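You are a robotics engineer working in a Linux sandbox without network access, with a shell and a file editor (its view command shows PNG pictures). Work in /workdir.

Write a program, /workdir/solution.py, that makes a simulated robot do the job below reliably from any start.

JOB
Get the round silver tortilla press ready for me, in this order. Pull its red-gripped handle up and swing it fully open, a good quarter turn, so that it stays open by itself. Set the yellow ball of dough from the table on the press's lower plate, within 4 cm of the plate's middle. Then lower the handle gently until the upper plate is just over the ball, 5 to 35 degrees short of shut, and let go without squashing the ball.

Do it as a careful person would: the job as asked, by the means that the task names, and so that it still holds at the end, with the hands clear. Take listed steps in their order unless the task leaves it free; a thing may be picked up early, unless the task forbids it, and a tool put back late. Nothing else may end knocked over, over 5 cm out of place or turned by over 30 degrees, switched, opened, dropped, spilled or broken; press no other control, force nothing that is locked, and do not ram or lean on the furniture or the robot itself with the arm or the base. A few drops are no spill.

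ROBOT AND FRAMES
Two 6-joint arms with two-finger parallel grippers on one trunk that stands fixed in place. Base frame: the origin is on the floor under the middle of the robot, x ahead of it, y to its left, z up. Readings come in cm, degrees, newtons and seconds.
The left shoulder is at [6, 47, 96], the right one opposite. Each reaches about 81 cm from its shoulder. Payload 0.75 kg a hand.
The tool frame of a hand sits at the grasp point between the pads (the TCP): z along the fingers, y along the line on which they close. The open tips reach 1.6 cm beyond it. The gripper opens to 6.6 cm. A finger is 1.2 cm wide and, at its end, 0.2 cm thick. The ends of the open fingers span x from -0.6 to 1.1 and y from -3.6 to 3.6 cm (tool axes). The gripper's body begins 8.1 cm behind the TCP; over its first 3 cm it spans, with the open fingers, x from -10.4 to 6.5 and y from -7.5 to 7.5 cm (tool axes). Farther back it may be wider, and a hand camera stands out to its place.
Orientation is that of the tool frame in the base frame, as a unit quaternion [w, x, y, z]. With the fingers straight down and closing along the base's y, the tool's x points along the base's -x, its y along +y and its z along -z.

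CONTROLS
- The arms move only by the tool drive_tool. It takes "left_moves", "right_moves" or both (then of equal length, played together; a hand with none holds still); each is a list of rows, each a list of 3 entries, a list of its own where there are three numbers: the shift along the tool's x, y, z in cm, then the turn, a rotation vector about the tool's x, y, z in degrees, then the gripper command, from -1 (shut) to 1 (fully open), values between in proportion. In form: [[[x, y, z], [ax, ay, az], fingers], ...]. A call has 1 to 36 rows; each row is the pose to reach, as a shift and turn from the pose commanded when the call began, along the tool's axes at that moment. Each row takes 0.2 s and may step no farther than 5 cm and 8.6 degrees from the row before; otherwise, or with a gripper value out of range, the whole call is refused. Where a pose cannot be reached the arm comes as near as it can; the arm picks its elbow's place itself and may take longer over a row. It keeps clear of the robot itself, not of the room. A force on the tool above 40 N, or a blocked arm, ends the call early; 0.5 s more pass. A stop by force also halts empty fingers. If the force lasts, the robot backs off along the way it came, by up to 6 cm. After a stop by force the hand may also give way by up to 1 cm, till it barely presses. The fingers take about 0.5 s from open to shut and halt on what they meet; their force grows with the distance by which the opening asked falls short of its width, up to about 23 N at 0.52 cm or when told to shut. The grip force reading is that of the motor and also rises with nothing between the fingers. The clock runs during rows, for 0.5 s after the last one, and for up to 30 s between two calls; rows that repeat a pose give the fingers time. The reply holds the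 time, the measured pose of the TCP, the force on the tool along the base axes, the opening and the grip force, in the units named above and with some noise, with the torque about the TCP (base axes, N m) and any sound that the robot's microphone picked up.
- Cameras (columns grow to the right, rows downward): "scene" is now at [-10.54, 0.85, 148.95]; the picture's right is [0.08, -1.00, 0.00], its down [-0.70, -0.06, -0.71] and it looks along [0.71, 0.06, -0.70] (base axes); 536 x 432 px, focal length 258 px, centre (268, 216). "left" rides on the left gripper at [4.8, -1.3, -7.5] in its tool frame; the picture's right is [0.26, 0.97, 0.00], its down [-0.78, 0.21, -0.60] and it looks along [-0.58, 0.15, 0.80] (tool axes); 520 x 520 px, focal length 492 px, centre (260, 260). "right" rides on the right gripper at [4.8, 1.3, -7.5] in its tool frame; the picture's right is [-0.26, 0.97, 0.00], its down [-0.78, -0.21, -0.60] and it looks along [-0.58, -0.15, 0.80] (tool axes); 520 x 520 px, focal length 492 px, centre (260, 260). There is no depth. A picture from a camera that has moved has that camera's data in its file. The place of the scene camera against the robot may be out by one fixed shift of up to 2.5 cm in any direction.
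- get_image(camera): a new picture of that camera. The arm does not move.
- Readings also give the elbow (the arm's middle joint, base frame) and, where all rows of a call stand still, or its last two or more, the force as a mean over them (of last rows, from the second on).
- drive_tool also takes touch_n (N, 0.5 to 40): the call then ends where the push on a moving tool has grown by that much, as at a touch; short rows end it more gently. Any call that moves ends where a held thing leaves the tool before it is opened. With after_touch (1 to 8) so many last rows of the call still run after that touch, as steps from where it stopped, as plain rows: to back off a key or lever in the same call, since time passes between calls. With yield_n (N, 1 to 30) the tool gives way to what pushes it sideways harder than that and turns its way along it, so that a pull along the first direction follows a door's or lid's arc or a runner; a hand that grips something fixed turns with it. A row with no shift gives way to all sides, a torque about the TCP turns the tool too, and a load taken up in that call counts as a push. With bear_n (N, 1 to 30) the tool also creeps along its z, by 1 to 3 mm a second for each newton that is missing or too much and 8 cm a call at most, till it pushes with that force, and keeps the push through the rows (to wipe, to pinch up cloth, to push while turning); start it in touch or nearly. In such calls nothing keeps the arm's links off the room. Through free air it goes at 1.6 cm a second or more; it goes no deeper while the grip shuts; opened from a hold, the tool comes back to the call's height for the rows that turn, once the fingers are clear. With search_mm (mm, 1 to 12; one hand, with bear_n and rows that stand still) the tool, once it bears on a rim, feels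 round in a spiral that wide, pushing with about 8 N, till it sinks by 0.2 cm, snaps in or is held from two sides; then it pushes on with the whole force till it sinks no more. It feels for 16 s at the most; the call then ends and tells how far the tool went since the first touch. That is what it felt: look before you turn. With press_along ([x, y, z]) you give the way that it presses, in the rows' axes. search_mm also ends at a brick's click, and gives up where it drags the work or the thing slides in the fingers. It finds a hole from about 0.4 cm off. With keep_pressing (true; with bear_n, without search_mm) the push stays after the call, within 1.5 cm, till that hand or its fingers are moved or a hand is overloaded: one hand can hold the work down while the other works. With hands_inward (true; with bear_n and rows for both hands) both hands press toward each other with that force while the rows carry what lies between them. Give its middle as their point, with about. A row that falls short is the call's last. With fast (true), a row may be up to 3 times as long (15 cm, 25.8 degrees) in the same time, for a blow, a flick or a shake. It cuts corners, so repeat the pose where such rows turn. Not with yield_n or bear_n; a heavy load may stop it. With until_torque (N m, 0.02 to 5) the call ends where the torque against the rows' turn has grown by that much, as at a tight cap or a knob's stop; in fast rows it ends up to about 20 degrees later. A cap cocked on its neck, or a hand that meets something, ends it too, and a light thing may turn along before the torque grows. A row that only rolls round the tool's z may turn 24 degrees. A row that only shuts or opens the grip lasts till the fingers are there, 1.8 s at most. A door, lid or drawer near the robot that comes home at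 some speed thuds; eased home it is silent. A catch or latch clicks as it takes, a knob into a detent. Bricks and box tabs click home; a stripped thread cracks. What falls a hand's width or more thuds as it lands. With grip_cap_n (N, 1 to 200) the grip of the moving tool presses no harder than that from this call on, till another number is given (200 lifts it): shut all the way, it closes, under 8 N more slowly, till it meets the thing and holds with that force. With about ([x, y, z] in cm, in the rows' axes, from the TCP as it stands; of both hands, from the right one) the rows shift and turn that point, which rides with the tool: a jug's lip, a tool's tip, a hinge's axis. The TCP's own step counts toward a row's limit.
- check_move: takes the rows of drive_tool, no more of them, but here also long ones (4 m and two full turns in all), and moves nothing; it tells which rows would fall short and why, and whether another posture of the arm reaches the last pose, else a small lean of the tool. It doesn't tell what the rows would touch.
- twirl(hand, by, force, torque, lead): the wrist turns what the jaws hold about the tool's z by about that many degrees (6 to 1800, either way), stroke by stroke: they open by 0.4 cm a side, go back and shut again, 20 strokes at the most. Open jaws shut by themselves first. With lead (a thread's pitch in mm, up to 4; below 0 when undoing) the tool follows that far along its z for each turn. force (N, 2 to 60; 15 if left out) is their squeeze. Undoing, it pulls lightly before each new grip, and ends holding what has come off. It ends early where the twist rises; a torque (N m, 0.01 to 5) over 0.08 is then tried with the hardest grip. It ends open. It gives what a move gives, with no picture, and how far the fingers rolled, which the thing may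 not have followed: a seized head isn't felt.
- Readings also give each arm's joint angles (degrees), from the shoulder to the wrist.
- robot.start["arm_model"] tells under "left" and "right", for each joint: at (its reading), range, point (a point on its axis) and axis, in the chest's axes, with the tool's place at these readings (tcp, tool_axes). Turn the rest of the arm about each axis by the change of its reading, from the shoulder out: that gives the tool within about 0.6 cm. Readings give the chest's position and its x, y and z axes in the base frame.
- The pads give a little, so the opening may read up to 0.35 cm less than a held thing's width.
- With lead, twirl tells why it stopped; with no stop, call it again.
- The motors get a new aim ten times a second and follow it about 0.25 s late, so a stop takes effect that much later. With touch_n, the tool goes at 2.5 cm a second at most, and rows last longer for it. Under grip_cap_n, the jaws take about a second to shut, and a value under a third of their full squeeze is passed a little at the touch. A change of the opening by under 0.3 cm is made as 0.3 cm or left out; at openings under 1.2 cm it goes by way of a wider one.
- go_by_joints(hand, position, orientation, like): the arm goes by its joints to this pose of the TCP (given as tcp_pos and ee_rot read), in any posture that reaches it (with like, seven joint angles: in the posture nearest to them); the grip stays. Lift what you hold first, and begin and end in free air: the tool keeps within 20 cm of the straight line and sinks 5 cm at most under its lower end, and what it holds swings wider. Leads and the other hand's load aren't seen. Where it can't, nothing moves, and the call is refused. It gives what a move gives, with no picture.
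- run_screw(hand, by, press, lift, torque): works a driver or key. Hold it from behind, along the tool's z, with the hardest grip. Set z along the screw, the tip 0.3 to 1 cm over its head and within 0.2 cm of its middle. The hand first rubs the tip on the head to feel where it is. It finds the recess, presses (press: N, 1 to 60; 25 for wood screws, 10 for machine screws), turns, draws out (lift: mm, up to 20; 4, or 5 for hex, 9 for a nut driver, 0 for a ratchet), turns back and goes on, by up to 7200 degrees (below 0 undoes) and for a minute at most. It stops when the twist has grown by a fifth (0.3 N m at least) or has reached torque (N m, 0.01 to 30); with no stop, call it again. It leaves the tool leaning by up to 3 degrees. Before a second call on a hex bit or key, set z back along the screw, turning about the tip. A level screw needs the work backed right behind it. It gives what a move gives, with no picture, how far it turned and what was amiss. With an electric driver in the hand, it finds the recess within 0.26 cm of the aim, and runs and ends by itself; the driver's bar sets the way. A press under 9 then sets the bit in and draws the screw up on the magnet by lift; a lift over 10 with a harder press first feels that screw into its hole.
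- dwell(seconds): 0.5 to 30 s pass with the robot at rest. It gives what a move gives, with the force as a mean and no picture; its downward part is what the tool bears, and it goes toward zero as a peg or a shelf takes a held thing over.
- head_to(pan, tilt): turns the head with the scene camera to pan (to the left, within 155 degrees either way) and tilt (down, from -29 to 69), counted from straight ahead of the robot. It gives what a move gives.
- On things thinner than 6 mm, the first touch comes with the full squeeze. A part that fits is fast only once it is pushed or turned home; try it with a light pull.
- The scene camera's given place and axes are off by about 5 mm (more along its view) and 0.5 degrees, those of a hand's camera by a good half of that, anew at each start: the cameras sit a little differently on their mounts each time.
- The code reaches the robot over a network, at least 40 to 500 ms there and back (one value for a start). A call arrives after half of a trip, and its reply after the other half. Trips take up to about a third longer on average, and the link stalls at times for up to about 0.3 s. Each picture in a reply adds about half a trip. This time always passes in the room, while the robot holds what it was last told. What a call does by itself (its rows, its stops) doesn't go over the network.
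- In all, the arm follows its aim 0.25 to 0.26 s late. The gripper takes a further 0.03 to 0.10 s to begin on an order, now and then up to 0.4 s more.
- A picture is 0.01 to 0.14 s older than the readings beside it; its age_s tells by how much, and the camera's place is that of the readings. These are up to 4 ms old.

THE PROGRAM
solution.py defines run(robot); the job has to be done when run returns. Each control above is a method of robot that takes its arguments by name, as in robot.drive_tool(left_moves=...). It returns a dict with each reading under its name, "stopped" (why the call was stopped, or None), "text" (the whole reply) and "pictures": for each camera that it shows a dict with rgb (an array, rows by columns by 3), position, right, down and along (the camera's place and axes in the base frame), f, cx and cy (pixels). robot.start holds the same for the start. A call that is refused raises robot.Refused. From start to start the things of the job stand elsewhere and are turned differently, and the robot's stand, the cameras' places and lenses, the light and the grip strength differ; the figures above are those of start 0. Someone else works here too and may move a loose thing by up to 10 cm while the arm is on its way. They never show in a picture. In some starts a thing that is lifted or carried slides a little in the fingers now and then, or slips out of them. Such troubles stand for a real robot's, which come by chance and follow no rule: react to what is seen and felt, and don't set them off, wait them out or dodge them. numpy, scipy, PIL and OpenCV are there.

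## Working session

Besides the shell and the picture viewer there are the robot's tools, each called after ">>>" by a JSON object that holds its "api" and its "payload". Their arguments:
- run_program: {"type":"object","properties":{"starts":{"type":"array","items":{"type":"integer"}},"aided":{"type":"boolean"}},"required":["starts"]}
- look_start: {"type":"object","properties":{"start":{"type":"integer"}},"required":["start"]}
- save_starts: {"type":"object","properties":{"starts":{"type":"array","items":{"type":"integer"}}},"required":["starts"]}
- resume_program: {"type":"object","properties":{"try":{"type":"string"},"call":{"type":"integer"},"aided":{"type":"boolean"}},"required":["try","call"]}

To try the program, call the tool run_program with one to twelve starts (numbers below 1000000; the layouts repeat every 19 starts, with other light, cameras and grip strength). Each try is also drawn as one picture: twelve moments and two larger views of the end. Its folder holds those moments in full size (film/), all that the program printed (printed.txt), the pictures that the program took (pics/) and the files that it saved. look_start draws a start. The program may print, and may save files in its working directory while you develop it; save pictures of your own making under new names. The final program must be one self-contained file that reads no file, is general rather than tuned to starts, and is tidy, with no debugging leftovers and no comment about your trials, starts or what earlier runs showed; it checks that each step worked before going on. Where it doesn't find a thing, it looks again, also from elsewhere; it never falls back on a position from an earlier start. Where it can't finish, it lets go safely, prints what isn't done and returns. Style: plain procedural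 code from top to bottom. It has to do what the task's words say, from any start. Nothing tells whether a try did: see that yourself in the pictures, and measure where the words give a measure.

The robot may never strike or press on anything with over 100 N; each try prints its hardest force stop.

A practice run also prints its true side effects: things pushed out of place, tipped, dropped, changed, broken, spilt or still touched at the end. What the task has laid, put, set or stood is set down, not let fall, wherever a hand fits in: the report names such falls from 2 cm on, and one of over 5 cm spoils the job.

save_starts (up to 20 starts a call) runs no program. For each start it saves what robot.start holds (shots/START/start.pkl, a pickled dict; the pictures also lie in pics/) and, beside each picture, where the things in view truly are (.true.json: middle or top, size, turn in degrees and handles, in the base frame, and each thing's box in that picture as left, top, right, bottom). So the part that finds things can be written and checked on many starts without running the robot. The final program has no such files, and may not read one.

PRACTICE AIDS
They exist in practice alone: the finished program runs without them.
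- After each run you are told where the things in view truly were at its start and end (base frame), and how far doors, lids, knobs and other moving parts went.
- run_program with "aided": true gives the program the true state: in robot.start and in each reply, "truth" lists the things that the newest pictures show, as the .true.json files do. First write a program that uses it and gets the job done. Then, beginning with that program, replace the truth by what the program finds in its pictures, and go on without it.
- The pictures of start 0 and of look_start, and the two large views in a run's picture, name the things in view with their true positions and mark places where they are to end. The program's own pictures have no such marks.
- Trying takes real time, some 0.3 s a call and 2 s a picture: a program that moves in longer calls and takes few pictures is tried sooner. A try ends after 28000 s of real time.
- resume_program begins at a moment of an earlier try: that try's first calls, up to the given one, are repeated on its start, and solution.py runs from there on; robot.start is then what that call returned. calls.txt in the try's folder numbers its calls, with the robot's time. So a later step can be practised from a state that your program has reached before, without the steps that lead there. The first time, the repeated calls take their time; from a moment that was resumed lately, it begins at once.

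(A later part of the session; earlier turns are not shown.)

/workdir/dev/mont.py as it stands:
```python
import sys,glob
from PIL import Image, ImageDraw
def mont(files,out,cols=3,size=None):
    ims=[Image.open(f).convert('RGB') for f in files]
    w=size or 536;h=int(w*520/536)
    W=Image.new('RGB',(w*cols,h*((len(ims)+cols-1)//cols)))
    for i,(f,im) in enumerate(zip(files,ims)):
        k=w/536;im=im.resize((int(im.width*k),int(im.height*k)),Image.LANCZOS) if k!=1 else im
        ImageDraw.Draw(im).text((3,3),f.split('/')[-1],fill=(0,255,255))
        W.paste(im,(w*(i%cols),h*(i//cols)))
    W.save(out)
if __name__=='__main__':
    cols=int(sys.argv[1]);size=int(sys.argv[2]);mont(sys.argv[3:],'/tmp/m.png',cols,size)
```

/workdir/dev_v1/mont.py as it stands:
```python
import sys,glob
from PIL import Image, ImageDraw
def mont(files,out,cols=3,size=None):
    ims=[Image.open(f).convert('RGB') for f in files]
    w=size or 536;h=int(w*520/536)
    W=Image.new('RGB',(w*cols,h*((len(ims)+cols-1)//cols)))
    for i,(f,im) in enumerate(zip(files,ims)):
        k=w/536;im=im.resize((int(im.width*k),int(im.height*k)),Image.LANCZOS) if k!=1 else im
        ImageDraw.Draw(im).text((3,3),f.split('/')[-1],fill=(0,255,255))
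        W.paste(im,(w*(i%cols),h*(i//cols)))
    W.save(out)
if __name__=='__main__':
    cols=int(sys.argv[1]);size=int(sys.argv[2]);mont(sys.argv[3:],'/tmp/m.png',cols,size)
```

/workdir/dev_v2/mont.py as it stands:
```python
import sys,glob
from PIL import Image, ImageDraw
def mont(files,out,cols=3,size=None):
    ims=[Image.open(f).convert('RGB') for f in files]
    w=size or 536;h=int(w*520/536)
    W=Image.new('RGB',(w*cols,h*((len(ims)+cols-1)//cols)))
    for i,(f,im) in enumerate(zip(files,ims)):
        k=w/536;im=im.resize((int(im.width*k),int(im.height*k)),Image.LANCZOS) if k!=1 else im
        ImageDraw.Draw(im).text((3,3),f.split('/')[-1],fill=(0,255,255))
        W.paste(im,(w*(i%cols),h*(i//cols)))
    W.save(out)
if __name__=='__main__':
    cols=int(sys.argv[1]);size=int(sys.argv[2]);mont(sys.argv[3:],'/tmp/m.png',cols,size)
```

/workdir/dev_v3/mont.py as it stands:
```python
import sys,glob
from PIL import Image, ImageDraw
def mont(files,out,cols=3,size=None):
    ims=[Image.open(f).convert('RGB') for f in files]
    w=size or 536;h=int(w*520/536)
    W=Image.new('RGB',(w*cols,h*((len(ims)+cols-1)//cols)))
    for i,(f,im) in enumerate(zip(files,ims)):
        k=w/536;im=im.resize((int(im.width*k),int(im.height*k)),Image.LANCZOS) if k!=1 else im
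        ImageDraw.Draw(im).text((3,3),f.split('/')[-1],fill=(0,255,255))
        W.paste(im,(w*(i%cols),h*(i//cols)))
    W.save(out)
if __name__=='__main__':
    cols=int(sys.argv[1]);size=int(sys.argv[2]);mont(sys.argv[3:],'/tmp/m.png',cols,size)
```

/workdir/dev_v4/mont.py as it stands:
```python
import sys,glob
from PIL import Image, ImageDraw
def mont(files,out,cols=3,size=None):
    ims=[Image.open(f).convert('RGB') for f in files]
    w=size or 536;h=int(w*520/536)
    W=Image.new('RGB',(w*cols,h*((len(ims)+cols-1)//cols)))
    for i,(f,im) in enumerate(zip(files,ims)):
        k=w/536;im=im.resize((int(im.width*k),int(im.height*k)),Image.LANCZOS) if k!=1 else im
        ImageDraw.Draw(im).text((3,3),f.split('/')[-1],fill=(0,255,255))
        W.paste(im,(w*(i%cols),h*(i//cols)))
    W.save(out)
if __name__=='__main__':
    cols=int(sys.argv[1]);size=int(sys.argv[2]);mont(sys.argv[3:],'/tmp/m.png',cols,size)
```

View /tmp/chk.png

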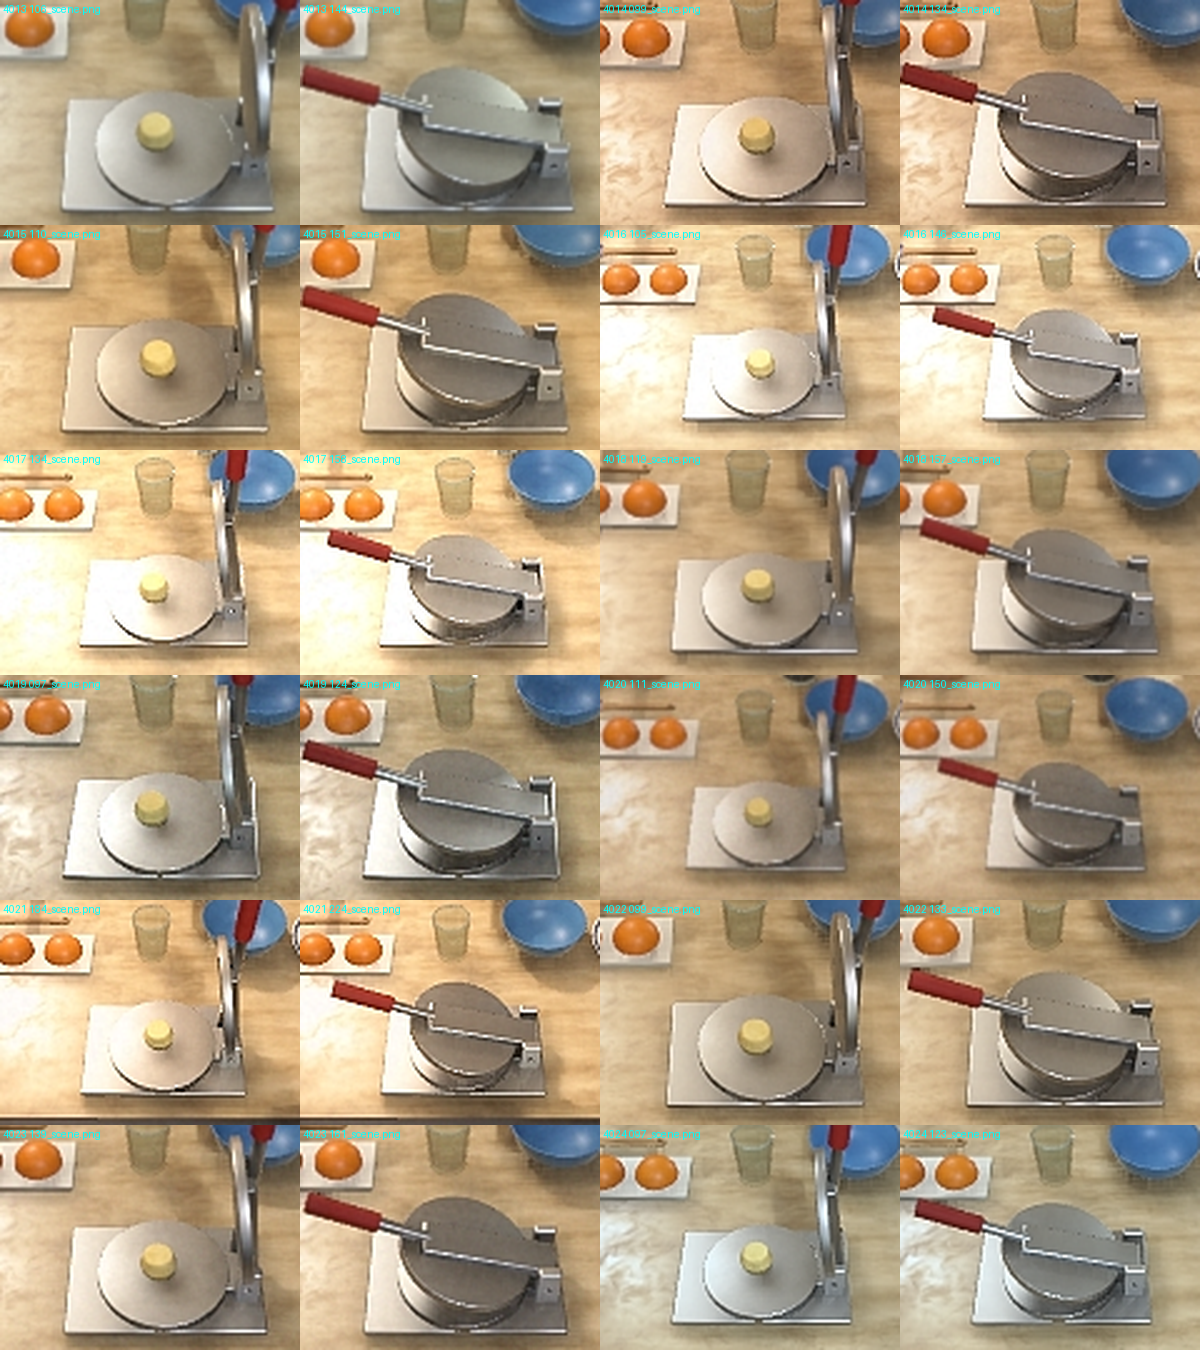

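```bash
cd /workdir; ls runs/035_start4017/pics/*.png | xargs -n1 basename | tr '\n' ' '; sed -n 52,82p runs/035_start4017/calls.txt; fs=$(ls runs/035_start4017/pics/*.png | awk -F/ '{n=substr($NF,1,3)+0; if(n>=63&&n<=95)print}'); python3 dev/mont.py 4 320 $fs; rm -rf __pycache__; md5sum solution.py runs/034_start3001/solution.py runs/035_start4024/solution.py
```

```text
000_left.png 000_right.png 000_scene.png 003_scene.png 006_left.png 008_left.png 011_left.png 025_scene.png 029_right.png 032_right.png 034_right.png 046_scene.png 047_scene.png 049_right.png 053_right.png 059_right.png 063_scene.png 067_right.png 070_right.png 074_right.png 077_right.png 080_right.png 083_right.png 091_scene.png 093_right.png 096_right.png 098_right.png 101_right.png 104_right.png 106_right.png 108_right.png 115_scene.png 117_right.png 119_right.png 121_right.png 134_scene.png 137_left.png 139_left.png 144_left.png 150_left.png 152_left.png 154_left.png 158_scene.png 52 127.9 s drive_tool
53 128.0 s get_image
54 131.4 s drive_tool
55 132.1 s drive_tool
56 132.2 s get_image
57 134.4 s drive_tool
58 135.2 s drive_tool
59 135.3 s get_image
60 137.3 s drive_tool
61 141.3 s drive_tool
62 141.3 s get_image
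63 144.3 s drive_tool
64 144.4 s get_image
65 146.6 s drive_tool
66 147.3 s drive_tool
67 147.4 s get_image
68 151.0 s drive_tool
69 152.6 s drive_tool
70 154.5 s drive_tool
71 156.5 s drive_tool
72 161.5 s drive_tool
73 161.5 s get_image
74 169.5 s drive_tool
75 169.6 s get_image
76 172.6 s drive_tool
77 172.7 s get_image
78 174.7 s drive_tool
79 174.8 s get_image
80 176.5 s drive_tool
81 180.5 s drive_tool
82 180.5 s get_image
203ed2481c7f98d024c408163e7f4dcd  solution.py
203ed2481c7f98d024c408163e7f4dcd  runs/034_start3001/solution.py
203ed2481c7f98d024c408163e7f4dcd  runs/035_start4024/solution.py
```

View /tmp/m.png

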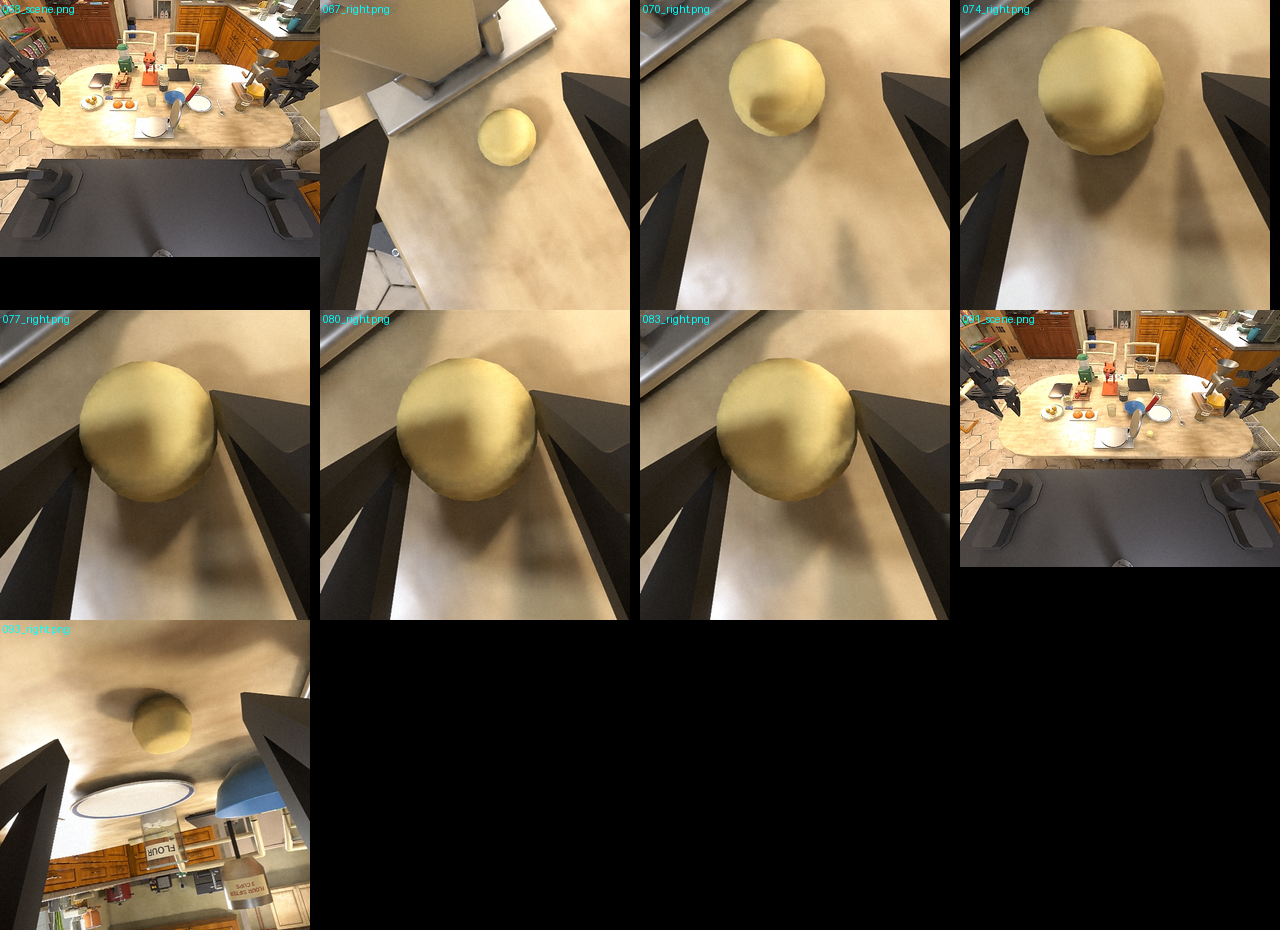

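```bash
cd /workdir; for d in runs/03[45]_start*; do echo -n "${d##*start}: "; ls $d/pics/*.png | xargs -n1 basename | tail -n +4 | sed 's/.*_//;s/.png//' | awk '{if($1=="scene"){printf "%s|", n?n s:""; n=0}else{n++; s=substr($1,1,1)}}END{print ""}'; done; awk 'length>120' solution.py | wc -l; grep -n -i "start [0-9]\|trial\|debug\|earlier run" solution.py
```

```text
3001: |4l|3r||7r|3r|13r|
3002: |3l|3r||7r|3r|13l|
3003: |2l|4r||7r|3r|12l|
3004: |2l|3r||7r|2r|7r|3r|13r|
3005: |3l|3r||3r|8r|7r|2r|12r|
3006: |3l|2r||7r|2r|12r|
3007: |3l|3r||2r|7r|3r|13l|
3008: |3l|3r||7r|2r|8l|
3009: |3l|3r||2r|7r|2r|13l|
3010: |2l|3r||8r|7r|2r|13l|
3011: |3r|3r||7r|2r|13r|
3012: |3l|3r||7r|2r|13l|
4013: |3l|3r||7r|2r|12r|
4014: |3l|3r||7r|2r|11l|
4015: |3l|3r||2r|7r|2r|13l|
4016: |3l|3r||7r|2r|13l|
4017: |3l|3r||3r|6r|7r|3r|6l|
4018: |3l|3r||2r|7r|2r|13r|
4019: |4l|3r||7r|2r|7l|
4020: |3l|3r||2r|7r|3r|13l|
4021: |3l|3r||2r|7r|4r|7r|7r|2r|14r|
4022: |3l|2r||7r|3r|11r|
4023: |3l|3r||8r|7r|3r|5l|
4024: |3l|3r||7r|2r|7l|
0
```

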